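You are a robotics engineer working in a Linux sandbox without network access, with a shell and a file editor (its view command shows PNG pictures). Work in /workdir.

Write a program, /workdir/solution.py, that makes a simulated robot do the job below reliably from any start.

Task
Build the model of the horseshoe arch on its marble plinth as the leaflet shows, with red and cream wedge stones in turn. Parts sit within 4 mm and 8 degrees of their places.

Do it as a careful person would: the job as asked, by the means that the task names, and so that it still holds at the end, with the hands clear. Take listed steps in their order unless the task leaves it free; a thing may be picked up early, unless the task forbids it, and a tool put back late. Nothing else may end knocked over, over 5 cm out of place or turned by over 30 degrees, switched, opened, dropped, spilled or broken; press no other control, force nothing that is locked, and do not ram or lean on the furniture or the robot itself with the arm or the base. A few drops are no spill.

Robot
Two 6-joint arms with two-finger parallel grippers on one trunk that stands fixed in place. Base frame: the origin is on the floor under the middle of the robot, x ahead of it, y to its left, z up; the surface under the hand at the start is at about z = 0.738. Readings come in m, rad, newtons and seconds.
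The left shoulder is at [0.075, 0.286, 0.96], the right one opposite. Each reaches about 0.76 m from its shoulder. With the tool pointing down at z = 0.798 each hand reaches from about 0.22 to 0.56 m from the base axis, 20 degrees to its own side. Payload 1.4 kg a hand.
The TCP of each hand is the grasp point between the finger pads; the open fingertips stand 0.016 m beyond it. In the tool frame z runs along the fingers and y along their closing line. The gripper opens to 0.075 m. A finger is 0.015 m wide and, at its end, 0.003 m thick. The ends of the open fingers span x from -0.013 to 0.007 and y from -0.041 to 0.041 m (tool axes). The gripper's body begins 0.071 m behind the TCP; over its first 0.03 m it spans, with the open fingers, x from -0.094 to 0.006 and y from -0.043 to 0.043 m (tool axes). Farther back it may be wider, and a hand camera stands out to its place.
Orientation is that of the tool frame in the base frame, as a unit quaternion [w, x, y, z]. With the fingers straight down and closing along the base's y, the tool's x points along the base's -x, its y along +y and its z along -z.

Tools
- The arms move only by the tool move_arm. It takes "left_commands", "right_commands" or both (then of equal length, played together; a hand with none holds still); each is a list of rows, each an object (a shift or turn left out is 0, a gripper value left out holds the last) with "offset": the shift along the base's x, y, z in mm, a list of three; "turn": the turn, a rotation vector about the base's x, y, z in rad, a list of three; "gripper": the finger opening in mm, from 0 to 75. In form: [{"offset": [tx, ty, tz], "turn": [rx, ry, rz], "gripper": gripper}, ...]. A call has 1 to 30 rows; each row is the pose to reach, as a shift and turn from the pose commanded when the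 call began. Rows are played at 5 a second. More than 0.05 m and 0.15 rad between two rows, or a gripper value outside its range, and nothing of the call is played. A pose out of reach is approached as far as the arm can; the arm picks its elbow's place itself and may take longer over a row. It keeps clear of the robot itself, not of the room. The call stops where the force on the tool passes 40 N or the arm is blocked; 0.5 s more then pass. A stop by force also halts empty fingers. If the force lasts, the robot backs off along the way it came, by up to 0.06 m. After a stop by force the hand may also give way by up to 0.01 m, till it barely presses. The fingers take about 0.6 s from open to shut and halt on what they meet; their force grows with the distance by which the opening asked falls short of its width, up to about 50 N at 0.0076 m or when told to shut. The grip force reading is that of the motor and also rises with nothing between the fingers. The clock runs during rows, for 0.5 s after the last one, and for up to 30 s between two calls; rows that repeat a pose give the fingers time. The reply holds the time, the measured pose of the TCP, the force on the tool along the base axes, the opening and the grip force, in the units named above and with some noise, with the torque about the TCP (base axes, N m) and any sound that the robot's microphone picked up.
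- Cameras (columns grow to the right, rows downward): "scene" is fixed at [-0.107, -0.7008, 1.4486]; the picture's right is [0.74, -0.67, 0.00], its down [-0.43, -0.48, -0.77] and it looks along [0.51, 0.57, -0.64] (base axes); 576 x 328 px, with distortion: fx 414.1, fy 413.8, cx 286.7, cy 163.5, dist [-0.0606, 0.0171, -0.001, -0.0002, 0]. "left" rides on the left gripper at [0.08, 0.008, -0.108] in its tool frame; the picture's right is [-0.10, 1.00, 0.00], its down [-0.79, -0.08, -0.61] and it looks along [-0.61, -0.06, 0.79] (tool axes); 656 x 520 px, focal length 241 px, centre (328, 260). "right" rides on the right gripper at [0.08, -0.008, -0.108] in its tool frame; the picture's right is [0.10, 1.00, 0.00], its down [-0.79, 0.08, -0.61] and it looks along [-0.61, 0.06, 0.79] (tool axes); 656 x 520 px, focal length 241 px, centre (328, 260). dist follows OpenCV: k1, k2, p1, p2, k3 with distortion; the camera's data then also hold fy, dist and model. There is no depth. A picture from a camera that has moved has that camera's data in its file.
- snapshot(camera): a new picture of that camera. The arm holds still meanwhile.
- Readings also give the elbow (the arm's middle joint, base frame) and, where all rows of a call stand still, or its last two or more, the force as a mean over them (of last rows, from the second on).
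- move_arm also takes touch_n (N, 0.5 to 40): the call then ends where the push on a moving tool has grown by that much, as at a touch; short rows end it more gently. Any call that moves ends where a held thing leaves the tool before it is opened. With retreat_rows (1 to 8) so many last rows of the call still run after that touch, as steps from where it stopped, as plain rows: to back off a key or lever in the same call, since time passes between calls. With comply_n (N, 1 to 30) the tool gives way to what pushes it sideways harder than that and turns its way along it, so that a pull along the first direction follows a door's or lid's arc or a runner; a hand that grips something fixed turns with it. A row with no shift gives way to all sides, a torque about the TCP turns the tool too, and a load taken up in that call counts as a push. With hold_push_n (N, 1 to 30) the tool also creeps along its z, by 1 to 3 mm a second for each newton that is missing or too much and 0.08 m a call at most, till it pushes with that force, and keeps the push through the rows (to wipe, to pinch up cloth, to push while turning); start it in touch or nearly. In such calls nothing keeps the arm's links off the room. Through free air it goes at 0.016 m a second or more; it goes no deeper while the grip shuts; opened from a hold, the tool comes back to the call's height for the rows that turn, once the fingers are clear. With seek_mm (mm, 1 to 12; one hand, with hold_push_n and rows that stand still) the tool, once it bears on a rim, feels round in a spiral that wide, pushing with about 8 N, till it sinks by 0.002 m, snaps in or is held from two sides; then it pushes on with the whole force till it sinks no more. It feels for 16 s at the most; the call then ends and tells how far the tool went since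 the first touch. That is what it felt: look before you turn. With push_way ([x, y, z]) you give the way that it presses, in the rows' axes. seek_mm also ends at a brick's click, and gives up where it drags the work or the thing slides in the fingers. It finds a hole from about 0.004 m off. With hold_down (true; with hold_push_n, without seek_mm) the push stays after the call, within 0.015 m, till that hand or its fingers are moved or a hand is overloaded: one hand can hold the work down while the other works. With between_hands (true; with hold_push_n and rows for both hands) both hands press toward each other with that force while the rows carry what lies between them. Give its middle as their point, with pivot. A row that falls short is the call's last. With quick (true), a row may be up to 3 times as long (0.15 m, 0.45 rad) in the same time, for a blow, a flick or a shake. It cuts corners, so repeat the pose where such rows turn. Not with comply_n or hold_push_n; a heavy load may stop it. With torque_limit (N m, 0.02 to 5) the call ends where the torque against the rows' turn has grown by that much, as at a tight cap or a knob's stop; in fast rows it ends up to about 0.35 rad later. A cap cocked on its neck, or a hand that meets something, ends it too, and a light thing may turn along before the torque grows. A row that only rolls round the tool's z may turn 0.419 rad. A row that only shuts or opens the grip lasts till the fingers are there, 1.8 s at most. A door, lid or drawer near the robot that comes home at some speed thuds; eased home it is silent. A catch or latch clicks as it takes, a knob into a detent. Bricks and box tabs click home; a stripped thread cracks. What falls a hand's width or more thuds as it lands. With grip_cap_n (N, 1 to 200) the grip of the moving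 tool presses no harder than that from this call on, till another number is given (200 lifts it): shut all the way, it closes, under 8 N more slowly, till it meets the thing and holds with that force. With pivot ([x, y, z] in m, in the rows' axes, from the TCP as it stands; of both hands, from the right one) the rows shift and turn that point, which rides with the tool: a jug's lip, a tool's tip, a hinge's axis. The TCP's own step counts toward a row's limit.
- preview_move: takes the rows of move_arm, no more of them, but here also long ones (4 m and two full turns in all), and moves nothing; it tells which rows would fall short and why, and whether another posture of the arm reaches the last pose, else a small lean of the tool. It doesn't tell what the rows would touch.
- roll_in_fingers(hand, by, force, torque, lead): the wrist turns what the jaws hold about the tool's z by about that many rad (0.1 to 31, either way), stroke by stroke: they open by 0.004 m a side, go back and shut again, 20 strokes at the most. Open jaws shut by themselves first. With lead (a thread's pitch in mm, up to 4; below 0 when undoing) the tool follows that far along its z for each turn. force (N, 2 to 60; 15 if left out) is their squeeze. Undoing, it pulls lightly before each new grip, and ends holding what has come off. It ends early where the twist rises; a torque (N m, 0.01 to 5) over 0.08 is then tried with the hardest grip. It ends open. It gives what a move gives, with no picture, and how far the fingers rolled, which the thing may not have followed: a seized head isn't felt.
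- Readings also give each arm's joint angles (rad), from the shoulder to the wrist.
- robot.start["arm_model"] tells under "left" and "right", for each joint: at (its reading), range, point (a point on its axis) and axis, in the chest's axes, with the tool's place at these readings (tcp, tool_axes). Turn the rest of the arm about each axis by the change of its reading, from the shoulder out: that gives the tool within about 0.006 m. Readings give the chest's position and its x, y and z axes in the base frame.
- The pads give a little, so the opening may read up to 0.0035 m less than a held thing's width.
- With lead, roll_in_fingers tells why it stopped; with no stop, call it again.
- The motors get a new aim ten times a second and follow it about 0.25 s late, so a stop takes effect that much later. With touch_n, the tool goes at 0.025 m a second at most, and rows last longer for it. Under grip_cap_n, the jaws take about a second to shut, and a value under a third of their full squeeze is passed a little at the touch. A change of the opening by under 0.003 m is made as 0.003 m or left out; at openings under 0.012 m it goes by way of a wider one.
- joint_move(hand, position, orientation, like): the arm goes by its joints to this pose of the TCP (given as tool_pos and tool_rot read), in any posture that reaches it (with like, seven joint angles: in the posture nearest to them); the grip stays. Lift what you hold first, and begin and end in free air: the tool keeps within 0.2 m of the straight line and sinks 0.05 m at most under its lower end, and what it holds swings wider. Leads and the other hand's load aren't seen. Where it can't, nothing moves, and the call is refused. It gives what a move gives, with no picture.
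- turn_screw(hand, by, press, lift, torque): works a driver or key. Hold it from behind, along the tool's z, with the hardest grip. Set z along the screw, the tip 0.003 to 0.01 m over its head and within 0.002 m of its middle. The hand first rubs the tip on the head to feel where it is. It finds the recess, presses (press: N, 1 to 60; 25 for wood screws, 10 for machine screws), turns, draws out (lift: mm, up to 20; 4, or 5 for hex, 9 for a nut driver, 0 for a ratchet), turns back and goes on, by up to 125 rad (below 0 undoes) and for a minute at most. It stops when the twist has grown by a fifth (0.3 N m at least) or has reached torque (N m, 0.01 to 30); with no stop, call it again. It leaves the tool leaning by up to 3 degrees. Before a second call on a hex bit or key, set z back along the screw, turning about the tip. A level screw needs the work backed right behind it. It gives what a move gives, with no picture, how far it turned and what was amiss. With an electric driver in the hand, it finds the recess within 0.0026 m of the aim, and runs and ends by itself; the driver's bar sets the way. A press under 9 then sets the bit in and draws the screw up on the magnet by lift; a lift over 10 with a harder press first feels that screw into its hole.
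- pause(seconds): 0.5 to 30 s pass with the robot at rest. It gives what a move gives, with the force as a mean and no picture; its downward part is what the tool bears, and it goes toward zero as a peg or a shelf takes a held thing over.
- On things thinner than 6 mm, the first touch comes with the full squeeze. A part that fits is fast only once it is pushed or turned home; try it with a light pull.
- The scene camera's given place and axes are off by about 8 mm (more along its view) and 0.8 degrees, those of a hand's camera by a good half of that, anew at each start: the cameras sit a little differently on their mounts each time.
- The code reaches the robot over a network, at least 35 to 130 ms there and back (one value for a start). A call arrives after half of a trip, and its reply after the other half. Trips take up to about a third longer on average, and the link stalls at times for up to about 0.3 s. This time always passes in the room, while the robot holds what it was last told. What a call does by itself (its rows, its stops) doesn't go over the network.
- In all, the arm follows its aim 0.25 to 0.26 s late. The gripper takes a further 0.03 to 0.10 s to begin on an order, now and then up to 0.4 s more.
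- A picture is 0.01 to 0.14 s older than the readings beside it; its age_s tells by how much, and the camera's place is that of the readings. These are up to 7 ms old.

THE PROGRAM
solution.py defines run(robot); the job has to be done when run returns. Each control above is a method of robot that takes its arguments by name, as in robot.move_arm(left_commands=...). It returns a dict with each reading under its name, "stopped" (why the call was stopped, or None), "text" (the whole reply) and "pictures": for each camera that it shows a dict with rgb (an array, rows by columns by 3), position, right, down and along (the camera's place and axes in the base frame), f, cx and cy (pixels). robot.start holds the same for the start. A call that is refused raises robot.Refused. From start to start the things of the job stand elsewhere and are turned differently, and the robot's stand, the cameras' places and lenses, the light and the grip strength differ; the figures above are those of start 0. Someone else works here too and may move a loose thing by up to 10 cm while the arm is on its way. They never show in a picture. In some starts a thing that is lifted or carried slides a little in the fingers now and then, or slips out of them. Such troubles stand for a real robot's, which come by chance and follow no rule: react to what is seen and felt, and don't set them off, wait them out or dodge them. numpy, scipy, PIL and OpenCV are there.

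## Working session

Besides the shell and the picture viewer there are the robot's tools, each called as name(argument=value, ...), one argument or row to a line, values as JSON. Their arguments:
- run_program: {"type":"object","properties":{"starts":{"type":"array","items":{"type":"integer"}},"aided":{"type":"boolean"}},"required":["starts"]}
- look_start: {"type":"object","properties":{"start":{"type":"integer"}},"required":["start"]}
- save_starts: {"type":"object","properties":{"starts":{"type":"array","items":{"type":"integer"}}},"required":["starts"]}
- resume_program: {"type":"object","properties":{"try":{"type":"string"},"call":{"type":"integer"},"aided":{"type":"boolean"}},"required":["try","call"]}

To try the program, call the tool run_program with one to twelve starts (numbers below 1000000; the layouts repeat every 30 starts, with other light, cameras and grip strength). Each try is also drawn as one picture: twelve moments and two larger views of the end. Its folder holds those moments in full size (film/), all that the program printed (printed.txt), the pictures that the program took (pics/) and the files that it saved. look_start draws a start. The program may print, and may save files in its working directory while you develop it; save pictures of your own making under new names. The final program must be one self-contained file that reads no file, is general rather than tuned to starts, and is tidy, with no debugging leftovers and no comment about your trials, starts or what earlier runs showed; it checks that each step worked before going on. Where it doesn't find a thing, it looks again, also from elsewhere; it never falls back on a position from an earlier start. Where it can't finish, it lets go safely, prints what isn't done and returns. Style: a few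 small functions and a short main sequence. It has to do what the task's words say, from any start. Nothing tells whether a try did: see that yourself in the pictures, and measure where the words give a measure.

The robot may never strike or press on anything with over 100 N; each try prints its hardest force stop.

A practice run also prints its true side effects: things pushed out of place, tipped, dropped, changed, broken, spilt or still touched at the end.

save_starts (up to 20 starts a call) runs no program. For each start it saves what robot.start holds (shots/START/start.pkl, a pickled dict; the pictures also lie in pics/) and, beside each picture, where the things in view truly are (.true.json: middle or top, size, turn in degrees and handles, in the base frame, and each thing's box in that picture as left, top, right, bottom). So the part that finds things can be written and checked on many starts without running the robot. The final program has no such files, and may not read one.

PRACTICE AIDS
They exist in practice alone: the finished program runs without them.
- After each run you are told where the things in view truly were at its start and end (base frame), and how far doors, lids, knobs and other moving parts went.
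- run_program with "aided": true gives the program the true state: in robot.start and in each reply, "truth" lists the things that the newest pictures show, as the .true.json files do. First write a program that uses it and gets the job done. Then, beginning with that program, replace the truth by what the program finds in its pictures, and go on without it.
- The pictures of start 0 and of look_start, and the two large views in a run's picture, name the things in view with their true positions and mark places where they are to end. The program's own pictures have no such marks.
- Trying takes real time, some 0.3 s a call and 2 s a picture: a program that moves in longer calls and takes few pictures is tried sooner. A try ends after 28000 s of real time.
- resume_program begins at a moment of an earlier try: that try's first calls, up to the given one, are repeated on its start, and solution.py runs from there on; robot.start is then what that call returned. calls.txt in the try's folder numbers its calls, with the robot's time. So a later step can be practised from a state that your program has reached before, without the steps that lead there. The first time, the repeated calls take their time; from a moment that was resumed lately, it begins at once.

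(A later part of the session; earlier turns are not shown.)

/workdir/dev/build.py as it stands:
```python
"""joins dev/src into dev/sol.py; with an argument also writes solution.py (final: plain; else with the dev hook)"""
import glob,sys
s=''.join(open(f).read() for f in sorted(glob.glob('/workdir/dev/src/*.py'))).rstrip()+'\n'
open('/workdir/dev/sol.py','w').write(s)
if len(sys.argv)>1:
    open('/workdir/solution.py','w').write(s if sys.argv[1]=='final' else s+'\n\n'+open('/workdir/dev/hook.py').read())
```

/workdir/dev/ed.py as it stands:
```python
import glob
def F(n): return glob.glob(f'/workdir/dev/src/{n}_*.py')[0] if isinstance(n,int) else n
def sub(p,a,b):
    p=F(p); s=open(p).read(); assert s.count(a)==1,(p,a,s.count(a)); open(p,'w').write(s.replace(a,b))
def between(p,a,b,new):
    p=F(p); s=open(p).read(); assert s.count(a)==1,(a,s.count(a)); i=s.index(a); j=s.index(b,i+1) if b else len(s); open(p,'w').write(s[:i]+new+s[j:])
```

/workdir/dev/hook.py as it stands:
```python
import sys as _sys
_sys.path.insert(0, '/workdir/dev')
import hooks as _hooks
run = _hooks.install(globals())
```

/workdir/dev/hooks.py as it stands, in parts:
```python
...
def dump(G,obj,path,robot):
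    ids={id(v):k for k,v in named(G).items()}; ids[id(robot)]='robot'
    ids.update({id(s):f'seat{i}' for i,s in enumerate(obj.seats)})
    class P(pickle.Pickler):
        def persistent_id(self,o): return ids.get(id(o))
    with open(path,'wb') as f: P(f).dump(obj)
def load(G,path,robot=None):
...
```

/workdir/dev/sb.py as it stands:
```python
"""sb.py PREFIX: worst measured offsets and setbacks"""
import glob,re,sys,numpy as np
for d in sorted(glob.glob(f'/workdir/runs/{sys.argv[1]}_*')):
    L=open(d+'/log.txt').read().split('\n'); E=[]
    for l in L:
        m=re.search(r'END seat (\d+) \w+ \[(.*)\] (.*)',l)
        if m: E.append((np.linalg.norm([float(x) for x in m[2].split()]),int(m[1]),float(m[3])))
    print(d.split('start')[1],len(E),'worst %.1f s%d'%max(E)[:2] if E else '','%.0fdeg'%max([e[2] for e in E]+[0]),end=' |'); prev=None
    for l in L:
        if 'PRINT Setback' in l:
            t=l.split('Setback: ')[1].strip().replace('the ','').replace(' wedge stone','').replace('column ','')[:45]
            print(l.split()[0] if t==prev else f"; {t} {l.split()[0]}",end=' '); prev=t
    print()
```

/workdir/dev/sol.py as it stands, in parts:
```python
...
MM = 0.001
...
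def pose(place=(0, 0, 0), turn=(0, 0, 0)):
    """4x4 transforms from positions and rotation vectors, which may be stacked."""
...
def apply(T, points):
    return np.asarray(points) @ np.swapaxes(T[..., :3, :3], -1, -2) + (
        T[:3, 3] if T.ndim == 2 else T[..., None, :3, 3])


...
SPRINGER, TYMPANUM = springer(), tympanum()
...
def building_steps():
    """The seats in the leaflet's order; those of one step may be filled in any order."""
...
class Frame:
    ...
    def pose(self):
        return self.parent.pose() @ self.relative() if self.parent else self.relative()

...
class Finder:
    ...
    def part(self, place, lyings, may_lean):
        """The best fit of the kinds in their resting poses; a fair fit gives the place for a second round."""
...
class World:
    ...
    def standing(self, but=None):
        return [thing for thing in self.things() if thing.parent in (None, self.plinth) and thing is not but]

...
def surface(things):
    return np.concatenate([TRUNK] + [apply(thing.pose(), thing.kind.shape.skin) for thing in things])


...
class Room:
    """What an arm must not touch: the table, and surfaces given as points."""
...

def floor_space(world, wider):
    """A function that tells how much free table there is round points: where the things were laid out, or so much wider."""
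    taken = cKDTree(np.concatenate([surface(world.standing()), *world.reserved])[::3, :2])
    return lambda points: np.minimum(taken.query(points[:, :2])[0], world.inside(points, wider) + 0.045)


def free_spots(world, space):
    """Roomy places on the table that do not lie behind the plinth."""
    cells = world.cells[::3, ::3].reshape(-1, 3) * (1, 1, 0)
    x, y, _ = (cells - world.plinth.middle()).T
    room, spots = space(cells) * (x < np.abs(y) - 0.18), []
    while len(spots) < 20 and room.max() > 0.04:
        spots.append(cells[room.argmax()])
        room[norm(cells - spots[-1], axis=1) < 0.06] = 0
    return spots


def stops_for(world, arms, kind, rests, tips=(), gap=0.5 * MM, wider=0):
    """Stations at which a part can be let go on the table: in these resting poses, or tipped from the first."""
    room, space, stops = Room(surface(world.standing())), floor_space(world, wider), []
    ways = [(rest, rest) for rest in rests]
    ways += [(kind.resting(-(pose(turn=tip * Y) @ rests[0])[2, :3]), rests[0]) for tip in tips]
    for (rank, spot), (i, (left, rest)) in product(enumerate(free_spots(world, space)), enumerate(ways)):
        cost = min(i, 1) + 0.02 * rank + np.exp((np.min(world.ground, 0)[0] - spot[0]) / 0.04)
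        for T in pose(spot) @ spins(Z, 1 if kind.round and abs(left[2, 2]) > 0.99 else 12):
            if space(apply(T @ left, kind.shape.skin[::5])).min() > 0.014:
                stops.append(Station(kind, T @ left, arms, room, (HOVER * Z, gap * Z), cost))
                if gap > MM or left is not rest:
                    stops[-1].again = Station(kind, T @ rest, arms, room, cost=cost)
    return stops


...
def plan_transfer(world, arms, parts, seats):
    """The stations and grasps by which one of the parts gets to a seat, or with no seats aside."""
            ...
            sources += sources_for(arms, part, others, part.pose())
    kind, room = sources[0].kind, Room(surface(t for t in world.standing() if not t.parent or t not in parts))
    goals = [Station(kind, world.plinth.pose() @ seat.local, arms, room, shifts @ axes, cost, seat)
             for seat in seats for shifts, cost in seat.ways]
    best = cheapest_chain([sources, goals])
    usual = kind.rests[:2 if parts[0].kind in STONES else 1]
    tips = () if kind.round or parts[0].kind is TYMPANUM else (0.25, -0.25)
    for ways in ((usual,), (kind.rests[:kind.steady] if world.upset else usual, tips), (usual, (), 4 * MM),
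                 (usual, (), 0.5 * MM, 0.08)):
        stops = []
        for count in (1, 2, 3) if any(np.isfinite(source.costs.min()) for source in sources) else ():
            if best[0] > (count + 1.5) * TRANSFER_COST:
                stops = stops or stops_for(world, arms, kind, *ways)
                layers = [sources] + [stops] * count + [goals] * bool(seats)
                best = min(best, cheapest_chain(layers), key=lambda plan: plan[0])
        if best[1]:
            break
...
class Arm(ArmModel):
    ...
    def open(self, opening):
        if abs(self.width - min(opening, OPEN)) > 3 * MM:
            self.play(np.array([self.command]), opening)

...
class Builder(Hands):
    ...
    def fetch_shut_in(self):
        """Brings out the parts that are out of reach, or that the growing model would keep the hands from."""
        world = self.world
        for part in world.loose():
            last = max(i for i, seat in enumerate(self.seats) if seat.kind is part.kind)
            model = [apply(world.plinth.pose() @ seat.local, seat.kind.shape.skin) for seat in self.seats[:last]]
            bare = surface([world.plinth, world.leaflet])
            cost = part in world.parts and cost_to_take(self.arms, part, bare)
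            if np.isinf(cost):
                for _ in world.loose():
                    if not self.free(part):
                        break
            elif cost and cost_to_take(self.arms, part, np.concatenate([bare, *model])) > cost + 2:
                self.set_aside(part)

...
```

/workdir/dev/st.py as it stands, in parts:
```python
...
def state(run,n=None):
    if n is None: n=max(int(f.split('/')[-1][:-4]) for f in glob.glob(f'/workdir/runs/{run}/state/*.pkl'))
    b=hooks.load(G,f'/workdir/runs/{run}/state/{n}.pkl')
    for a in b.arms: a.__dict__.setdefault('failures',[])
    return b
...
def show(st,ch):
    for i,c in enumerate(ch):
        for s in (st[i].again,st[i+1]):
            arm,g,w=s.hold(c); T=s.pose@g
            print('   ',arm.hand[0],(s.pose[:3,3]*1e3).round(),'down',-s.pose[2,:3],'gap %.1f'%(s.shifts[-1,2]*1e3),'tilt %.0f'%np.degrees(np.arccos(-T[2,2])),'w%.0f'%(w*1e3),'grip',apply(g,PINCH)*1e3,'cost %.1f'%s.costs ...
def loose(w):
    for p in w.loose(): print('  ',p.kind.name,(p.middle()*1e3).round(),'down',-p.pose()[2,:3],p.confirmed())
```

View /workdir/tmp/m.png

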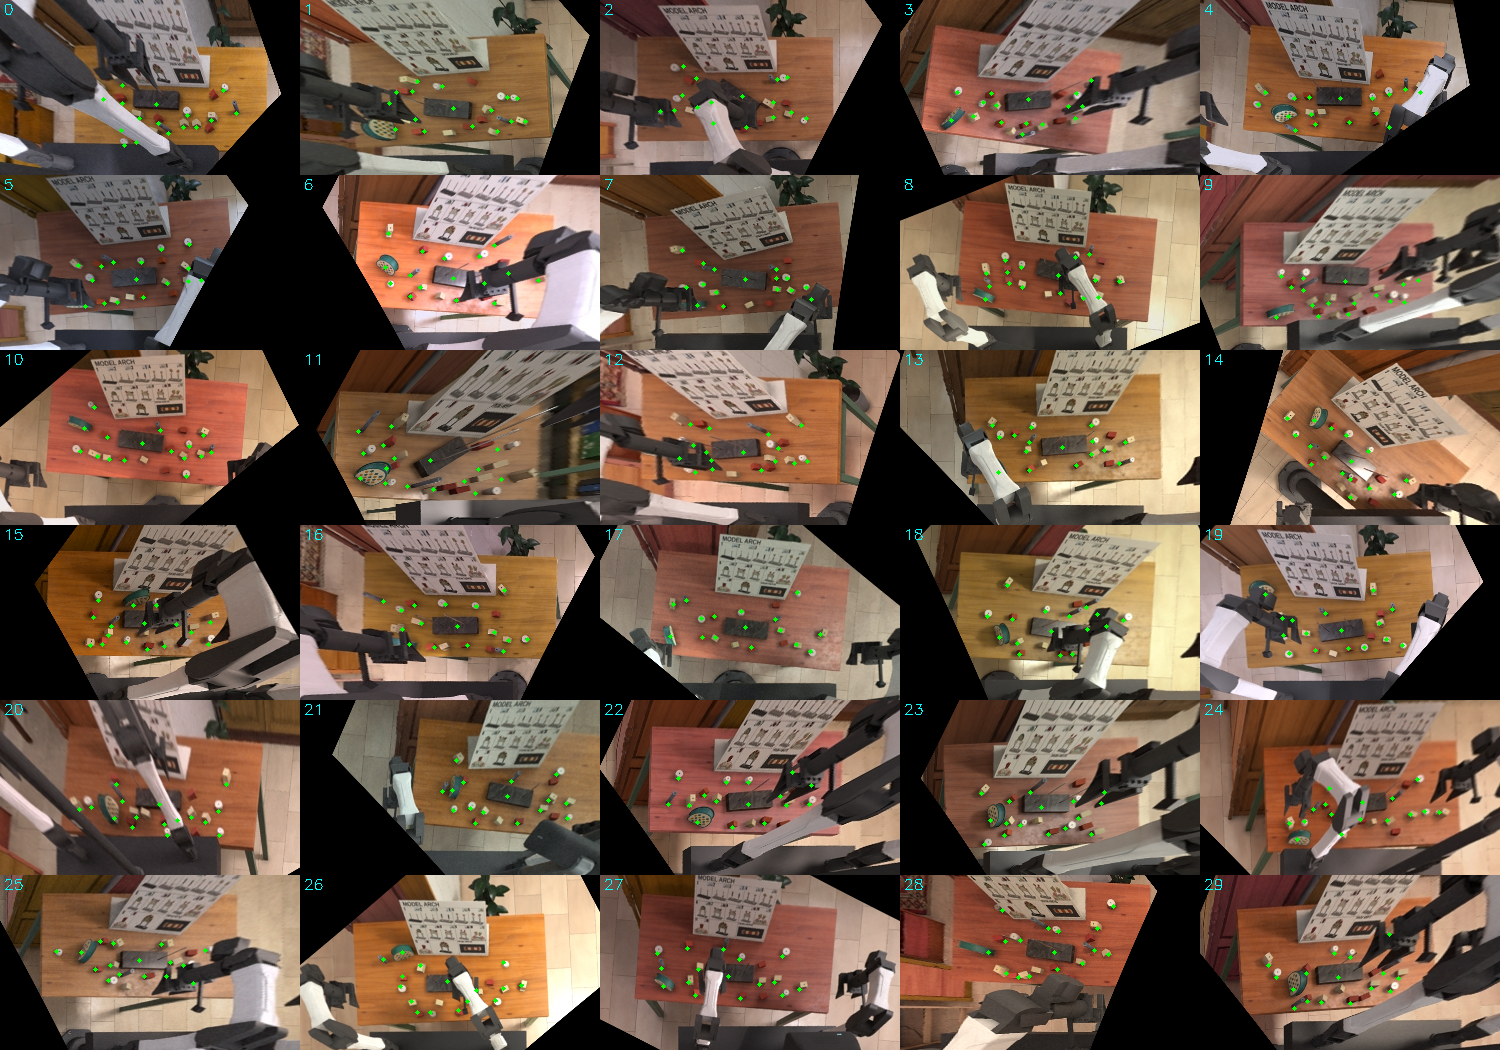

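```bash
cd /workdir/dev; export OMP_NUM_THREADS=1; cat > e2.py <<'E'
from ed import *
sub(50,'''def free_spots(world, space):
    """Roomy places on the table that do not lie behind the plinth."""
''','''def free_spots(world, space, behind):
    """Roomy places on the table, at most so far into the corner behind the plinth."""
''')
sub(50,'space(cells) * (x < np.abs(y) - 0.18), []','space(cells) * (x < np.abs(y) - 0.18 + behind), []')
sub(50,'gap=0.5 * MM, wider=0):','gap=0.5 * MM, wider=0, behind=0):')
sub(50,'free_spots(world, space))','free_spots(world, space, behind))')
sub(50,'''                 (usual, (), 0.5 * MM, 0.08)):''','''                 *((usual, (), 0.5 * MM, 0.08, behind) for behind in (0, 0.12, 0.4))):''')
E
python e2.py; python build.py x; cat > t47.py <<'E'
from st import *
b=state('080_start340',202); w=b.world
t=w.loose(TYMPANUM)[0]
for be in (0.12,0.4): print(np.array(free_spots(w,floor_space(w,0.08),be))[:,:2].T*1e3)
t0=time.time(); st,ch=plan_transfer(w,b.arms,[t],[]); show(st,ch); print(time.time()-t0)
E
python t47.py
```

```text
[[ 429.9  597.9  597.9  573.9  765.9  609.9  693.9  657.9  549.9  453.9]
 [-191.1  420.9 -467.1 -287.1  384.9 -191.1 -311.1 -455.1  180.9 -395.1]]
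[[ 621.9  621.9  633.9  429.9  597.9  585.9  597.9  621.9  573.9  693.9  681.9  765.9  813.9  669.9  693.9  657.9  585.9  549.9  597.9  453.9]
 [ -11.1   48.9  108.9 -191.1  420.9  -95.1 -467.1 -167.1 -287.1  204.9 -179.1  384.9  216.9  -47.1 -311.1 -455.1  144.9  216.9 -227.1 -395.1]]
    l [667. 344. 738.] down [-0. -0. -1.] gap 0.0 tilt 54 w37 grip [ 0.  0. 58.] cost 5.3
    l [622.  49. 738.] down [-0. -0. -1.] gap 0.5 tilt 54 w37 grip [ 0.  0. 58.] cost 1.9
3.1465084552764893
```

```bash
cd /workdir/dev; export OMP_NUM_THREADS=1; cat > e3.py <<'E'
from ed import *
sub(50,'''def floor_space(world, wider):''','''def model_before(world, kind):
    """The surface of what will have been built when the last part of that kind is needed."""
    seats = [seat for step in building_steps() for seat in step]
    last = max(i for i, seat in enumerate(seats) if seat.kind.name == kind.name)
    return np.concatenate([apply(world.plinth.pose() @ seat.local, seat.kind.shape.skin) for seat in seats[:last]])


def floor_space(world, wider):''')
sub(50,'''    room, space, stops = Room(surface(world.standing())), floor_space(world, wider), []
''','''    room = Room(surface(world.standing()), *[model_before(world, kind)] * bool(behind))
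    space, stops = floor_space(world, wider), []
''')
sub(60,'''            last = max(i for i, seat in enumerate(self.seats) if seat.kind is part.kind)
            model = [apply(world.plinth.pose() @ seat.local, seat.kind.shape.skin) for seat in self.seats[:last]]
''','')
sub(60,'np.concatenate([bare, *model])','np.r_[bare, model_before(world, part.kind)]')
E
python e3.py; python build.py x; python t47.py | tail -3; python - <<'E'
import json
c=json.load(open('cfg0.json')); c.update(states=[['080_start340',202]])
json.dump(c,open('cfg.json','w'))
E
```

```text
    l [667. 344. 738.] down [-0. -0. -1.] gap 0.0 tilt 54 w37 grip [ 0.  0. 58.] cost 5.3
    l [634. 109. 738.] down [-0. -0. -1.] gap 0.5 tilt 54 w37 grip [ 0.  0. 58.] cost 1.9
3.171098232269287
```

resume_program(
  try="080_start340",
  call=202,
)

```text
start 340: the program ran to its end; ended at 1621 s after 536 calls; force stops 0; side effects: none; picture: runs/081_start340/film.png
truly, at the start (base frame, m): marble plinth middle [0.582, -0.011, 0.829], turned -98.0 degrees; column foot middle [0.799, 0.282, 0.757], turned 72.0 degrees; column shaft middle [0.662, -0.114, 0.784], turned 74.0 degrees; column capital middle [0.537, 0.365, 0.762], turned 36.0 degrees; springer block middle [0.507, 0.259, 0.767], turned 68.0 degrees; column foot middle [0.568, -0.291, 0.757], turned -102.0 degrees; column shaft middle [0.533, -0.422, 0.784], turned -4.0 degrees; column capital middle [0.388, -0.274, 0.762], turned 53.0 degrees; springer block middle [0.635, -0.378, 0.767], turned -116.0 degrees; tympanum panel middle [0.676, 0.337, 0.794], turned -109.0 degrees; red wedge stone middle [0.485, 0.102, 0.762], turned -86.0 degrees; cream wedge stone middle [0.496, -0.258, 0.762], turned -127.0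 degrees; red wedge stone middle [0.62, 0.201, 0.762], turned -128.0 degrees; cream wedge stone middle [0.507, -0.361, 0.762], turned -117.0 degrees; red wedge stone middle [0.538, -0.185, 0.762], turned -90.0 degrees; cream wedge stone middle [0.486, 0.189, 0.762], turned -96.0 degrees
truly, at the end (base frame, m): marble plinth middle [0.483, 0.002, 0.829], turned -97.0 degrees; column foot middle [0.491, 0.074, 0.779], turned 63.0 degrees; column shaft middle [0.492, 0.073, 0.822], turned 96.0 degrees; column capital middle [0.491, 0.074, 0.869], turned 5.0 degrees; springer block middle [0.49, 0.069, 0.899], turned 83.0 degrees; column foot middle [0.476, -0.07, 0.779], turned -75.0 degrees; column shaft middle [0.475, -0.069, 0.822], turned 24.0 degrees; column capital middle [0.475, -0.07, 0.869], turned 80.0 degrees; springer block middle [0.475, -0.066, 0.899], turned -97.0 degrees; tympanum panel middle [0.482, 0.002, 0.934], turned 84.0 degrees; red wedge stone middle [0.49, 0.074, 0.93], turned -96.0 degrees; cream wedge stone middle [0.475, -0.062, 0.954], turned -96.0 degrees; red wedge stone middle [0.477, -0.046, 0.974], turned 84.0 degrees; cream wedge stone middle [0.484, 0.027, 0.986], turned 84.0 degrees; red wedge stone middle [0.487, 0.049, 0.974], turned 84.0 degrees; cream wedge stone middle [0.489, 0.066, 0.954], turned -96.0 degrees
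3 setbacks; calls 738 pics 184 cpu 184 MB 319 real 1512; The arch is built.
```

```bash
cd /workdir/dev; cp cfg0.json cfg.json; python build.py x; python sb.py 081 | cut -c1-300; cp -r src ../tmp/src_082
```

```text
340 18 worst 2.3 s15 2deg |; hand does not get to its place 221 ; foot had to be shoved 240 
```

run_program(
  starts=[348,349,350,351,352,353,354,355,356,357,358,359],
)

```text
start 348: the program ran to its end; ended at 1460 s after 654 calls; force stops 0; side effects: none; picture: runs/082_start348/film.png
truly, at the start (base frame, m): marble plinth middle [0.459, -0.007, 0.822], turned -99.0 degrees; column foot middle [0.58, 0.029, 0.75], turned 165.0 degrees; column shaft middle [0.553, -0.119, 0.777], turned 130.0 degrees; column capital middle [0.551, 0.378, 0.754], turned 1.0 degrees; springer block middle [0.736, 0.256, 0.76], turned 142.0 degrees; column foot middle [0.566, -0.282, 0.75], turned -88.0 degrees; column shaft middle [0.605, -0.216, 0.777], turned -23.0 degrees; column capital middle [0.526, -0.438, 0.754], turned 33.0 degrees; springer block middle [0.471, -0.223, 0.76], turned 104.0 degrees; tympanum panel middle [0.426, 0.305, 0.786], turned 18.0 degrees; red wedge stone middle [0.321, 0.182, 0.755], turned -94.0 degrees; cream wedge stone middle [0.322, -0.132, 0.755], turned -116.0 degrees; red wedge stone middle [0.532, 0.227, 0.755], turned -92.0 degrees; cream wedge stone middle [0.49, -0.336, 0.755], turned -129.0 degrees; red wedge stone middle [0.317, -0.064, 0.755], turned -94.0 degrees; cream wedge stone middle [0.389, 0.193, 0.755], turned -67.0 degrees
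truly, at the end (base frame, m): marble plinth middle [0.459, -0.007, 0.822], turned -99.0 degrees; column foot middle [0.47, 0.064, 0.772], turned -163.0 degrees; column shaft middle [0.449, -0.078, 0.815], turned 124.0 degrees; column capital middle [0.47, 0.064, 0.862], turned -35.0 degrees; springer block middle [0.449, -0.074, 0.892], turned -99.0 degrees; column foot middle [0.449, -0.078, 0.772], turned 157.0 degrees; column shaft middle [0.47, 0.064, 0.815], turned 10.0 degrees; column capital middle [0.448, -0.079, 0.862], turned 79.0 degrees; springer block middle [0.469, 0.06, 0.892], turned 81.0 degrees; tympanum panel middle [0.459, -0.007, 0.927], turned -99.0 degrees; red wedge stone middle [0.451, -0.054, 0.966], turned 81.0 degrees; cream wedge stone middle [0.454, -0.032, 0.979], turned -99.0 degrees; red wedge stone middle [0.47, 0.067, 0.923], turned -99.0 degrees; cream wedge stone middle [0.449, -0.07, 0.946], turned -99.0 degrees; red wedge stone middle [0.465, 0.041, 0.966], turned -99.0 degrees; cream wedge stone middle [0.463, 0.019, 0.979], turned 81.0 degrees
4 setbacks; calls 654 pics 234 cpu 267 MB 278 real 1861; The arch is built.

start 349: the program ran to its end; ended at 1115 s after 528 calls; force stops 0; side effects: none; picture: runs/082_start349/film.png
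truly, at the start (base frame, m): marble plinth middle [0.47, 0.053, 0.818], turned -82.0 degrees; column foot middle [0.435, 0.401, 0.746], turned -45.0 degrees; column shaft middle [0.569, 0.147, 0.773], turned 94.0 degrees; column capital middle [0.327, 0.364, 0.75], turned 33.0 degrees; springer block middle [0.54, 0.404, 0.756], turned 6.0 degrees; column foot middle [0.378, -0.314, 0.746], turned -42.0 degrees; column shaft middle [0.592, -0.257, 0.773], turned 165.0 degrees; column capital middle [0.366, -0.086, 0.75], turned -125.0 degrees; springer block middle [0.71, -0.138, 0.756], turned 0.0 degrees; tympanum panel middle [0.686, 0.51, 0.782], turned -40.0 degrees; red wedge stone middle [0.35, 0.209, 0.75], turned -102.0 degrees; cream wedge stone middle [0.512, -0.178, 0.75], turned -75.0 degrees; red wedge stone middle [0.529, 0.346, 0.75], turned -101.0 degrees; cream wedge stone middle [0.412, -0.217, 0.75], turned -99.0 degrees; red wedge stone middle [0.359, 0.009, 0.75], turned -73.0 degrees; cream wedge stone middle [0.451, 0.261, 0.75], turned -93.0 degrees
truly, at the end (base frame, m): marble plinth middle [0.47, 0.053, 0.818], turned -82.0 degrees; column foot middle [0.459, 0.124, 0.768], turned 127.0 degrees; column shaft middle [0.46, 0.125, 0.811], turned 91.0 degrees; column capital middle [0.459, 0.125, 0.858], turned 73.0 degrees; springer block middle [0.479, -0.014, 0.888], turned -82.0 degrees; column foot middle [0.479, -0.018, 0.768], turned 150.0 degrees; column shaft middle [0.479, -0.018, 0.811], turned -156.0 degrees; column capital middle [0.479, -0.018, 0.858], turned -125.0 degrees; springer block middle [0.46, 0.121, 0.888], turned 98.0 degrees; tympanum panel middle [0.469, 0.053, 0.922], turned -82.0 degrees; red wedge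 stone middle [0.458, 0.126, 0.918], turned -81.0 degrees; cream wedge stone middle [0.466, 0.079, 0.975], turned 98.0 degrees; red wedge stone middle [0.469, 0.053, 0.979], turned 99.0 degrees; cream wedge stone middle [0.473, 0.028, 0.975], turned 98.0 degrees; red wedge stone middle [0.475, 0.006, 0.962], turned -82.0 degrees; cream wedge stone middle [0.46, 0.117, 0.942], turned -81.0 degrees
1 setbacks; calls 528 pics 187 cpu 177 MB 279 real 1522; The arch is built.

start 350: the program ran to its end; ended at 1247 s after 563 calls; force stops 0; side effects: none; picture: runs/082_start350/film.png
truly, at the start (base frame, m): marble plinth middle [0.474, -0.055, 0.812], turned -94.0 degrees; column foot middle [0.288, -0.106, 0.74], turned -61.0 degrees; column shaft middle [0.491, 0.166, 0.767], turned 149.0 degrees; column capital middle [0.456, 0.353, 0.744], turned 163.0 degrees; springer block middle [0.445, 0.425, 0.75], turned -152.0 degrees; column foot middle [0.289, -0.418, 0.74], turned -165.0 degrees; column shaft middle [0.379, -0.167, 0.767], turned 2.0 degrees; column capital middle [0.433, -0.412, 0.744], turned 7.0 degrees; springer block middle [0.596, -0.456, 0.75], turned -18.0 degrees; tympanum panel middle [0.39, 0.212, 0.776], turned -2.0 degrees; red wedge stone middle [0.338, 0.106, 0.745], turned -99.0 degrees; cream wedge stone middle [0.393, -0.25, 0.745], turned -65.0 degrees; red wedge stone middle [0.591, 0.202, 0.745], turned -62.0 degrees; cream wedge stone middle [0.366, -0.334, 0.745], turned -116.0 degrees; red wedge stone middle [0.353, -0.087, 0.745], turned -82.0 degrees; cream wedge stone middle [0.395, 0.084, 0.745], turned -89.0 degrees
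truly, at the end (base frame, m): marble plinth middle [0.474, -0.055, 0.812], turned -94.0 degrees; column foot middle [0.478, 0.018, 0.762], turned 111.0 degrees; column shaft middle [0.478, 0.018, 0.805], turned 132.0 degrees; column capital middle [0.478, 0.017, 0.852], turned 170.0 degrees; springer block middle [0.478, 0.013, 0.882], turned 86.0 degrees; column foot middle [0.47, -0.126, 0.762], turned -139.0 degrees; column shaft middle [0.469, -0.126, 0.805], turned -5.0 degrees; column capital middle [0.469, -0.126, 0.852], turned 47.0 degrees; springer block middle [0.469, -0.122, 0.882], turned -93.0 degrees; tympanum panel middle [0.473, -0.055, 0.917], turned -94.0 degrees; red wedge stone middle [0.478, 0.018, 0.913], turned -94.0 degrees; cream wedge stone middle [0.476, 0.009, 0.937], turned 86.0 degrees; red wedge stone middle [0.473, -0.055, 0.973], turned -93.0 degrees; cream wedge stone middle [0.468, -0.119, 0.937], turned -94.0 degrees; red wedge stone middle [0.469, -0.102, 0.956], turned -94.0 degrees; cream wedge stone middle [0.471, -0.08, 0.969], turned 86.0 degrees
3 setbacks; calls 563 pics 197 cpu 228 MB 278 real 1687; The arch is built.

start 351: the program ran to its end; ended at 1191 s after 527 calls; force stops 0; side effects: none; picture: runs/082_start351/film.png
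truly, at the start (base frame, m): marble plinth middle [0.496, -0.044, 0.818], turned -101.0 degrees; column foot middle [0.416, 0.283, 0.746], turned -69.0 degrees; column shaft middle [0.526, 0.35, 0.773], turned -64.0 degrees; column capital middle [0.429, 0.183, 0.75], turned -64.0 degrees; springer block middle [0.713, 0.264, 0.756], turned -145.0 degrees; column foot middle [0.37, -0.399, 0.746], turned -61.0 degrees; column shaft middle [0.591, -0.063, 0.773], turned -122.0 degrees; column capital middle [0.633, -0.336, 0.75], turned -171.0 degrees; springer block middle [0.474, -0.29, 0.756], turned 59.0 degrees; tympanum panel middle [0.533, 0.288, 0.782], turned 173.0 degrees; red wedge stone middle [0.34, 0.152, 0.75], turned -100.0 degrees; cream wedge stone middle [0.417, -0.24, 0.75], turned -104.0 degrees; red wedge stone middle [0.582, 0.222, 0.75], turned -89.0 degrees; cream wedge stone middle [0.456, -0.398, 0.75], turned -124.0 degrees; red wedge stone middle [0.34, -0.099, 0.75], turned -94.0 degrees; cream wedge stone middle [0.4, 0.105, 0.75], turned -126.0 degrees
truly, at the end (base frame, m): marble plinth middle [0.496, -0.044, 0.818], turned -101.0 degrees; column foot middle [0.51, 0.027, 0.768], turned 45.0 degrees; column shaft middle [0.51, 0.027, 0.811], turned -58.0 degrees; column capital middle [0.51, 0.027, 0.858], turned -78.0 degrees; springer block middle [0.483, -0.111, 0.888], turned -101.0 degrees; column foot middle [0.482, -0.115, 0.768], turned -174.0 degrees; column shaft middle [0.482, -0.115, 0.811], turned -105.0 degrees; column capital middle [0.482, -0.115, 0.858], turned -147.0 degrees; springer block middle [0.509, 0.022, 0.888], turned 79.0 degrees; tympanum panel middle [0.496, -0.045, 0.922], turned 79.0 degrees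; red wedge stone middle [0.511, 0.028, 0.918], turned -101.0 degrees; cream wedge stone middle [0.484, -0.108, 0.942], turned -101.0 degrees; red wedge stone middle [0.488, -0.091, 0.962], turned -101.0 degrees; cream wedge stone middle [0.501, -0.019, 0.975], turned 79.0 degrees; red wedge stone middle [0.482, -0.117, 0.918], turned -102.0 degrees; cream wedge stone middle [0.491, -0.07, 0.975], turned 79.0 degrees
0 setbacks; calls 527 pics 185 cpu 200 MB 273 real 1614; The arch is built.

start 352: the program ran to its end; ended at 1111 s after 503 calls; force stops 0; side effects: none; picture: runs/082_start352/film.png
truly, at the start (base frame, m): marble plinth middle [0.476, 0.008, 0.827], turned -86.0 degrees; column foot middle [0.605, 0.139, 0.755], turned -124.0 degrees; column shaft middle [0.475, 0.489, 0.782], turned -159.0 degrees; column capital middle [0.627, 0.432, 0.759], turned 61.0 degrees; springer block middle [0.468, 0.362, 0.765], turned 2.0 degrees; column foot middle [0.603, 0.007, 0.755], turned -14.0 degrees; column shaft middle [0.666, -0.254, 0.782], turned -137.0 degrees; column capital middle [0.474, -0.354, 0.759], turned 91.0 degrees; springer block middle [0.589, -0.367, 0.765], turned 2.0 degrees; tympanum panel middle [0.364, 0.316, 0.791], turned -116.0 degrees; red wedge stone middle [0.335, 0.104, 0.759], turned -83.0 degrees; cream wedge stone middle [0.468, -0.217, 0.759], turned -85.0 degrees; red wedge stone middle [0.528, 0.276, 0.759], turned -58.0 degrees; cream wedge stone middle [0.522, -0.181, 0.759], turned -93.0 degrees; red wedge stone middle [0.358, -0.088, 0.759], turned -117.0 degrees; cream wedge stone middle [0.489, 0.2, 0.759], turned -98.0 degrees
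truly, at the end (base frame, m): marble plinth middle [0.476, 0.008, 0.827], turned -86.0 degrees; column foot middle [0.471, 0.08, 0.777], turned -151.0 degrees; column shaft middle [0.471, 0.08, 0.82], turned 156.0 degrees; column capital middle [0.47, 0.08, 0.867], turned 12.0 degrees; springer block middle [0.481, -0.06, 0.897], turned -86.0 degrees; column foot middle [0.481, -0.064, 0.777], turned 21.0 degrees; column shaft middle [0.481, -0.064, 0.82], turned -111.0 degrees; column capital middle [0.481, -0.064, 0.867], turned 139.0 degrees; springer block middle [0.471, 0.076, 0.897], turned 95.0 degrees; tympanum panel middle [0.477, 0.008, 0.931], turned 94.0 degrees; red wedge stone middle [0.472, 0.081, 0.927], turned -87.0 degrees; cream wedge stone middle [0.481, -0.056, 0.951], turned -86.0 degrees; red wedge stone middle [0.476, 0.008, 0.988], turned 94.0 degrees; cream wedge stone middle [0.475, 0.033, 0.983], turned 94.0 degrees; red wedge stone middle [0.48, -0.04, 0.971], turned -86.0 degrees; cream wedge stone middle [0.472, 0.072, 0.951], turned -87.0 degrees
0 setbacks; calls 503 pics 179 cpu 185 MB 273 real 1529; The arch is built.

start 353: the program ran to its end; ended at 1307 s after 559 calls; force stops 0; side effects: none; picture: runs/082_start353/film.png
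truly, at the start (base frame, m): marble plinth middle [0.458, 0.052, 0.814], turned -90.0 degrees; column foot middle [0.35, 0.177, 0.742], turned -170.0 degrees; column shaft middle [0.548, 0.119, 0.769], turned 108.0 degrees; column capital middle [0.232, 0.393, 0.747], turned 74.0 degrees; springer block middle [0.54, 0.412, 0.752], turned 134.0 degrees; column foot middle [0.489, -0.138, 0.742], turned -86.0 degrees; column shaft middle [0.482, -0.31, 0.769], turned 77.0 degrees; column capital middle [0.329, -0.091, 0.747], turned -59.0 degrees; springer block middle [0.546, -0.325, 0.752], turned -57.0 degrees; tympanum panel middle [0.379, 0.36, 0.779], turned -170.0 degrees; red wedge stone middle [0.289, 0.272, 0.747], turned -93.0 degrees; cream wedge stone middle [0.392, -0.169, 0.747], turned -69.0 degrees; red wedge stone middle [0.49, 0.242, 0.747], turned -54.0 degrees; cream wedge stone middle [0.291, -0.25, 0.747], turned -75.0 degrees; red wedge stone middle [0.295, 0.011, 0.747], turned -85.0 degrees; cream wedge stone middle [0.358, 0.261, 0.747], turned -127.0 degrees
truly, at the end (base frame, m): marble plinth middle [0.458, 0.052, 0.814], turned -90.0 degrees; column foot middle [0.458, 0.124, 0.764], turned -8.0 degrees; column shaft middle [0.458, 0.123, 0.807], turned 101.0 degrees; column capital middle [0.457, -0.02, 0.854], turned -74.0 degrees; springer block middle [0.458, 0.12, 0.884], turned 90.0 degrees; column foot middle [0.458, -0.02, 0.764], turned 140.0 degrees; column shaft middle [0.457, -0.021, 0.807], turned 112.0 degrees; column capital middle [0.457, 0.124, 0.854], turned -33.0 degrees; springer block middle [0.457, -0.016, 0.884], turned -90.0 degrees; tympanum panel middle [0.458, 0.051, 0.919], turned 90.0 degrees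; red wedge stone middle [0.458, 0.124, 0.915], turned -89.0 degrees; cream wedge stone middle [0.457, 0.025, 0.971], turned 90.0 degrees; red wedge stone middle [0.457, 0.003, 0.958], turned 90.0 degrees; cream wedge stone middle [0.458, 0.076, 0.971], turned 90.0 degrees; red wedge stone middle [0.457, -0.024, 0.915], turned -91.0 degrees; cream wedge stone middle [0.457, -0.014, 0.939], turned 90.0 degrees
1 setbacks; calls 559 pics 197 cpu 233 MB 277 real 1736; The arch is built.

start 354: the program ran to its end; ended at 1317 s after 607 calls; force stops 0; side effects: none; picture: runs/082_start354/film.png
truly, at the start (base frame, m): marble plinth middle [0.483, -0.076, 0.822], turned -84.0 degrees; column foot middle [0.373, 0.273, 0.75], turned -141.0 degrees; column shaft middle [0.443, 0.221, 0.777], turned 25.0 degrees; column capital middle [0.572, 0.123, 0.754], turned 116.0 degrees; springer block middle [0.361, 0.363, 0.76], turned 26.0 degrees; column foot middle [0.434, -0.449, 0.75], turned -145.0 degrees; column shaft middle [0.511, -0.253, 0.777], turned 77.0 degrees; column capital middle [0.624, -0.403, 0.754], turned -141.0 degrees; springer block middle [0.423, -0.534, 0.76], turned -116.0 degrees; tympanum panel middle [0.264, 0.313, 0.787], turned 84.0 degrees; red wedge stone middle [0.414, 0.111, 0.755], turned -112.0 degrees; cream wedge stone middle [0.375, -0.226, 0.755], turned -58.0 degrees; red wedge stone middle [0.474, 0.148, 0.755], turned -70.0 degrees; cream wedge stone middle [0.411, -0.362, 0.755], turned -122.0 degrees; red wedge stone middle [0.381, -0.065, 0.755], turned -87.0 degrees; cream wedge stone middle [0.294, 0.049, 0.755], turned -113.0 degrees
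truly, at the end (base frame, m): marble plinth middle [0.465, -0.081, 0.822], turned -91.0 degrees; column foot middle [0.466, -0.009, 0.772], turned 173.0 degrees; column shaft middle [0.465, -0.008, 0.815], turned 6.0 degrees; column capital middle [0.465, -0.008, 0.862], turned 69.0 degrees; springer block middle [0.465, -0.013, 0.892], turned 90.0 degrees; column foot middle [0.464, -0.153, 0.772], turned -69.0 degrees; column shaft middle [0.464, -0.152, 0.815], turned 99.0 degrees; column capital middle [0.463, -0.153, 0.862], turned -96.0 degrees; springer block middle [0.463, -0.149, 0.892], turned -90.0 degrees; tympanum panel middle [0.464, -0.081, 0.927], turned 89.0 degrees; red wedge stone middle [0.463, -0.129, 0.966], turned 89.0 degrees; cream wedge stone middle [0.464, -0.056, 0.979], turned 89.0 degrees; red wedge stone middle [0.465, -0.008, 0.923], turned -91.0 degrees; cream wedge stone middle [0.463, -0.145, 0.947], turned -92.0 degrees; red wedge stone middle [0.464, -0.081, 0.984], turned 89.0 degrees; cream wedge stone middle [0.465, -0.017, 0.947], turned -91.0 degrees
1 setbacks; calls 607 pics 208 cpu 217 MB 273 real 1697; The arch is built.

start 355: the program ran to its end; ended at 1249 s after 579 calls; force stops 0; side effects: none; picture: runs/082_start355/film.png
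truly, at the start (base frame, m): marble plinth middle [0.488, 0.066, 0.816], turned -92.0 degrees; column foot middle [0.544, 0.56, 0.744], turned 123.0 degrees; column shaft middle [0.403, 0.186, 0.771], turned 7.0 degrees; column capital middle [0.368, 0.25, 0.748], turned -1.0 degrees; springer block middle [0.59, 0.224, 0.754], turned -152.0 degrees; column foot middle [0.549, -0.331, 0.744], turned 179.0 degrees; column shaft middle [0.349, -0.26, 0.771], turned -156.0 degrees; column capital middle [0.457, -0.201, 0.748], turned 86.0 degrees; springer block middle [0.584, -0.064, 0.754], turned -167.0 degrees; tympanum panel middle [0.535, 0.411, 0.78], turned 159.0 degrees; red wedge stone middle [0.436, 0.331, 0.749], turned -90.0 degrees; cream wedge stone middle [0.477, -0.121, 0.749], turned -69.0 degrees; red wedge stone middle [0.6, 0.297, 0.749], turned -85.0 degrees; cream wedge stone middle [0.389, -0.097, 0.749], turned -70.0 degrees; red wedge stone middle [0.393, 0.038, 0.749], turned -82.0 degrees; cream wedge stone middle [0.459, 0.238, 0.749], turned -103.0 degrees
truly, at the end (base frame, m): marble plinth middle [0.488, 0.066, 0.816], turned -92.0 degrees; column foot middle [0.49, 0.137, 0.766], turned 73.0 degrees; column shaft middle [0.49, 0.138, 0.809], turned 2.0 degrees; column capital middle [0.49, 0.138, 0.856], turned 28.0 degrees; springer block middle [0.49, 0.134, 0.886], turned 87.0 degrees; column foot middle [0.485, -0.006, 0.766], turned 86.0 degrees; column shaft middle [0.485, -0.007, 0.809], turned -72.0 degrees; column capital middle [0.485, -0.007, 0.856], turned 98.0 degrees; springer block middle [0.485, -0.002, 0.886], turned -92.0 degrees; tympanum panel middle [0.487, 0.065, 0.921], turned 88.0 degrees; red wedge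 stone middle [0.489, 0.139, 0.917], turned -92.0 degrees; cream wedge stone middle [0.488, 0.091, 0.973], turned 88.0 degrees; red wedge stone middle [0.486, 0.066, 0.977], turned 88.0 degrees; cream wedge stone middle [0.484, 0.001, 0.941], turned -92.0 degrees; red wedge stone middle [0.489, 0.113, 0.96], turned 88.0 degrees; cream wedge stone middle [0.485, 0.04, 0.973], turned 88.0 degrees
0 setbacks; calls 579 pics 206 cpu 216 MB 286 real 1719; The arch is built.

start 356: the program ran to its end; ended at 1411 s after 634 calls; force stops 0; side effects: none; picture: runs/082_start356/film.png
truly, at the start (base frame, m): marble plinth middle [0.46, 0.018, 0.812], turned -89.0 degrees; column foot middle [0.278, 0.117, 0.74], turned -109.0 degrees; column shaft middle [0.596, 0.4, 0.767], turned -144.0 degrees; column capital middle [0.429, 0.295, 0.744], turned 176.0 degrees; springer block middle [0.555, 0.179, 0.75], turned 167.0 degrees; column foot middle [0.573, -0.323, 0.74], turned 58.0 degrees; column shaft middle [0.343, -0.107, 0.767], turned -104.0 degrees; column capital middle [0.346, -0.274, 0.744], turned 86.0 degrees; springer block middle [0.437, -0.426, 0.75], turned -13.0 degrees; tympanum panel middle [0.634, 0.285, 0.776], turned 109.0 degrees; red wedge stone middle [0.276, 0.195, 0.744], turned -71.0 degrees; cream wedge stone middle [0.406, -0.161, 0.744], turned -86.0 degrees; red wedge stone middle [0.494, 0.288, 0.744], turned -88.0 degrees; cream wedge stone middle [0.421, -0.319, 0.744], turned -69.0 degrees; red wedge stone middle [0.287, -0.049, 0.744], turned -106.0 degrees; cream wedge stone middle [0.344, 0.234, 0.744], turned -72.0 degrees
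truly, at the end (base frame, m): marble plinth middle [0.46, 0.018, 0.812], turned -89.0 degrees; column foot middle [0.459, 0.09, 0.762], turned -137.0 degrees; column shaft middle [0.459, 0.09, 0.805], turned 168.0 degrees; column capital middle [0.459, 0.09, 0.852], turned -155.0 degrees; springer block middle [0.459, 0.086, 0.882], turned 91.0 degrees; column foot middle [0.461, -0.054, 0.762], turned 94.0 degrees; column shaft middle [0.46, -0.054, 0.805], turned -111.0 degrees; column capital middle [0.46, -0.054, 0.852], turned -179.0 degrees; springer block middle [0.46, -0.05, 0.882], turned -89.0 degrees; tympanum panel middle [0.46, 0.018, 0.916], turned 91.0 degrees; red wedge stone middle [0.458, 0.092, 0.912], turned -88.0 degrees; cream wedge stone middle [0.46, -0.047, 0.936], turned -89.0 degrees; red wedge stone middle [0.46, -0.03, 0.955], turned 91.0 degrees; cream wedge stone middle [0.459, 0.043, 0.969], turned -91.0 degrees; red wedge stone middle [0.46, -0.057, 0.912], turned -89.0 degrees; cream wedge stone middle [0.459, 0.082, 0.936], turned -89.0 degrees
6 setbacks; calls 634 pics 225 cpu 273 MB 266 real 1976; The arch is built.

start 357: the program ran to its end; ended at 1172 s after 548 calls; force stops 0; side effects: none; picture: runs/082_start357/film.png
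truly, at the start (base frame, m): marble plinth middle [0.484, 0.027, 0.817], turned -93.0 degrees; column foot middle [0.582, -0.036, 0.745], turned -77.0 degrees; column shaft middle [0.533, 0.433, 0.772], turned 172.0 degrees; column capital middle [0.62, 0.453, 0.749], turned 0.0 degrees; springer block middle [0.447, 0.267, 0.755], turned -177.0 degrees; column foot middle [0.368, -0.295, 0.745], turned -136.0 degrees; column shaft middle [0.646, 0.06, 0.772], turned -174.0 degrees; column capital middle [0.603, -0.292, 0.749], turned -139.0 degrees; springer block middle [0.408, -0.396, 0.755], turned 99.0 degrees; tympanum panel middle [0.424, 0.418, 0.781], turned -121.0 degrees; red wedge stone middle [0.369, 0.23, 0.75], turned -86.0 degrees; cream wedge stone middle [0.437, -0.155, 0.75], turned -96.0 degrees; red wedge stone middle [0.652, 0.277, 0.75], turned -79.0 degrees; cream wedge stone middle [0.449, -0.245, 0.75], turned -99.0 degrees; red wedge stone middle [0.353, -0.042, 0.75], turned -82.0 degrees; cream wedge stone middle [0.523, 0.212, 0.75], turned -92.0 degrees
truly, at the end (base frame, m): marble plinth middle [0.484, 0.027, 0.817], turned -93.0 degrees; column foot middle [0.487, 0.098, 0.767], turned -68.0 degrees; column shaft middle [0.487, 0.099, 0.81], turned 122.0 degrees; column capital middle [0.487, 0.099, 0.857], turned -63.0 degrees; springer block middle [0.487, 0.095, 0.887], turned 87.0 degrees; column foot middle [0.48, -0.045, 0.767], turned -93.0 degrees; column shaft middle [0.48, -0.044, 0.81], turned -175.0 degrees; column capital middle [0.48, -0.045, 0.857], turned -98.0 degrees; springer block middle [0.48, -0.041, 0.887], turned -93.0 degrees; tympanum panel middle [0.483, 0.026, 0.922], turned 87.0 degrees; red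 wedge stone middle [0.487, 0.101, 0.918], turned -93.0 degrees; cream wedge stone middle [0.479, -0.038, 0.942], turned -93.0 degrees; red wedge stone middle [0.484, 0.026, 0.978], turned 88.0 degrees; cream wedge stone middle [0.484, 0.052, 0.974], turned 87.0 degrees; red wedge stone middle [0.48, -0.047, 0.918], turned -93.0 degrees; cream wedge stone middle [0.487, 0.09, 0.941], turned -93.0 degrees
1 setbacks; calls 548 pics 199 cpu 183 MB 272 real 1629; The arch is built.

start 358: the program ran to its end; ended at 1356 s after 622 calls; force stops 0; side effects: none; picture: runs/082_start358/film.png
truly, at the start (base frame, m): marble plinth middle [0.483, -0.019, 0.814], turned -97.0 degrees; column foot middle [0.736, 0.287, 0.742], turned 162.0 degrees; column shaft middle [0.63, 0.017, 0.769], turned 77.0 degrees; column capital middle [0.559, 0.182, 0.746], turned 122.0 degrees; springer block middle [0.362, 0.263, 0.752], turned -29.0 degrees; column foot middle [0.612, -0.047, 0.742], turned 66.0 degrees; column shaft middle [0.497, -0.265, 0.769], turned -17.0 degrees; column capital middle [0.761, -0.378, 0.746], turned -22.0 degrees; springer block middle [0.63, -0.281, 0.752], turned -93.0 degrees; tympanum panel middle [0.483, 0.375, 0.778], turned -104.0 degrees; red wedge stone middle [0.335, 0.193, 0.747], turned -94.0 degrees; cream wedge stone middle [0.421, -0.192, 0.747], turned -102.0 degrees; red wedge stone middle [0.551, 0.273, 0.747], turned -64.0 degrees; cream wedge stone middle [0.473, -0.345, 0.747], turned -67.0 degrees; red wedge stone middle [0.384, -0.04, 0.747], turned -80.0 degrees; cream wedge stone middle [0.341, 0.125, 0.747], turned -60.0 degrees
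truly, at the end (base frame, m): marble plinth middle [0.483, -0.019, 0.814], turned -97.0 degrees; column foot middle [0.492, 0.052, 0.764], turned 140.0 degrees; column shaft middle [0.491, 0.053, 0.807], turned 87.0 degrees; column capital middle [0.491, 0.052, 0.854], turned 104.0 degrees; springer block middle [0.491, 0.048, 0.884], turned 82.0 degrees; column foot middle [0.473, -0.091, 0.764], turned 48.0 degrees; column shaft middle [0.474, -0.091, 0.807], turned -5.0 degrees; column capital middle [0.474, -0.091, 0.854], turned 8.0 degrees; springer block middle [0.475, -0.087, 0.884], turned -96.0 degrees; tympanum panel middle [0.482, -0.02, 0.919], turned 84.0 degrees; red wedge stone middle [0.491, 0.055, 0.915], turned -96.0 degrees; cream wedge stone middle [0.475, -0.084, 0.938], turned -96.0 degrees; red wedge stone middle [0.476, -0.067, 0.958], turned 84.0 degrees; cream wedge stone middle [0.489, 0.044, 0.938], turned 84.0 degrees; red wedge stone middle [0.482, -0.02, 0.975], turned 84.0 degrees; cream wedge stone middle [0.48, -0.045, 0.971], turned 84.0 degrees
0 setbacks; calls 622 pics 230 cpu 216 MB 272 real 1939; The arch is built.

start 359: the program ran to its end; ended at 1184 s after 544 calls; force stops 0; side effects: none; picture: runs/082_start359/film.png
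truly, at the start (base frame, m): marble plinth middle [0.483, 0.071, 0.822], turned -85.0 degrees; column foot middle [0.627, 0.095, 0.75], turned 114.0 degrees; column shaft middle [0.301, 0.334, 0.777], turned 150.0 degrees; column capital middle [0.486, 0.439, 0.754], turned -114.0 degrees; springer block middle [0.558, 0.491, 0.76], turned 36.0 degrees; column foot middle [0.606, -0.004, 0.75], turned 72.0 degrees; column shaft middle [0.512, -0.201, 0.777], turned 81.0 degrees; column capital middle [0.401, -0.242, 0.754], turned -109.0 degrees; springer block middle [0.741, -0.235, 0.76], turned -57.0 degrees; tympanum panel middle [0.414, 0.341, 0.786], turned 10.0 degrees; red wedge stone middle [0.341, 0.258, 0.755], turned -75.0 degrees; cream wedge stone middle [0.417, -0.128, 0.755], turned -101.0 degrees; red wedge stone middle [0.509, 0.264, 0.755], turned -122.0 degrees; cream wedge stone middle [0.48, -0.289, 0.755], turned -89.0 degrees; red wedge stone middle [0.33, -0.003, 0.755], turned -92.0 degrees; cream wedge stone middle [0.334, 0.17, 0.755], turned -106.0 degrees
truly, at the end (base frame, m): marble plinth middle [0.483, 0.071, 0.822], turned -85.0 degrees; column foot middle [0.476, 0.143, 0.772], turned 149.0 degrees; column shaft middle [0.476, 0.143, 0.815], turned 40.0 degrees; column capital middle [0.476, 0.143, 0.862], turned 174.0 degrees; springer block middle [0.488, 0.003, 0.892], turned -86.0 degrees; column foot middle [0.488, -0.001, 0.772], turned 60.0 degrees; column shaft middle [0.488, -0.001, 0.815], turned 102.0 degrees; column capital middle [0.488, -0.001, 0.862], turned -118.0 degrees; springer block middle [0.477, 0.139, 0.892], turned 95.0 degrees; tympanum panel middle [0.483, 0.07, 0.926], turned -85.0 degrees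; red wedge stone middle [0.476, 0.145, 0.923], turned -85.0 degrees; cream wedge stone middle [0.484, 0.045, 0.979], turned 95.0 degrees; red wedge stone middle [0.483, 0.07, 0.983], turned 95.0 degrees; cream wedge stone middle [0.48, 0.096, 0.979], turned 95.0 degrees; red wedge stone middle [0.489, -0.004, 0.923], turned -86.0 degrees; cream wedge stone middle [0.478, 0.135, 0.946], turned -85.0 degrees
1 setbacks; calls 544 pics 195 cpu 206 MB 262 real 1591; The arch is built.
```

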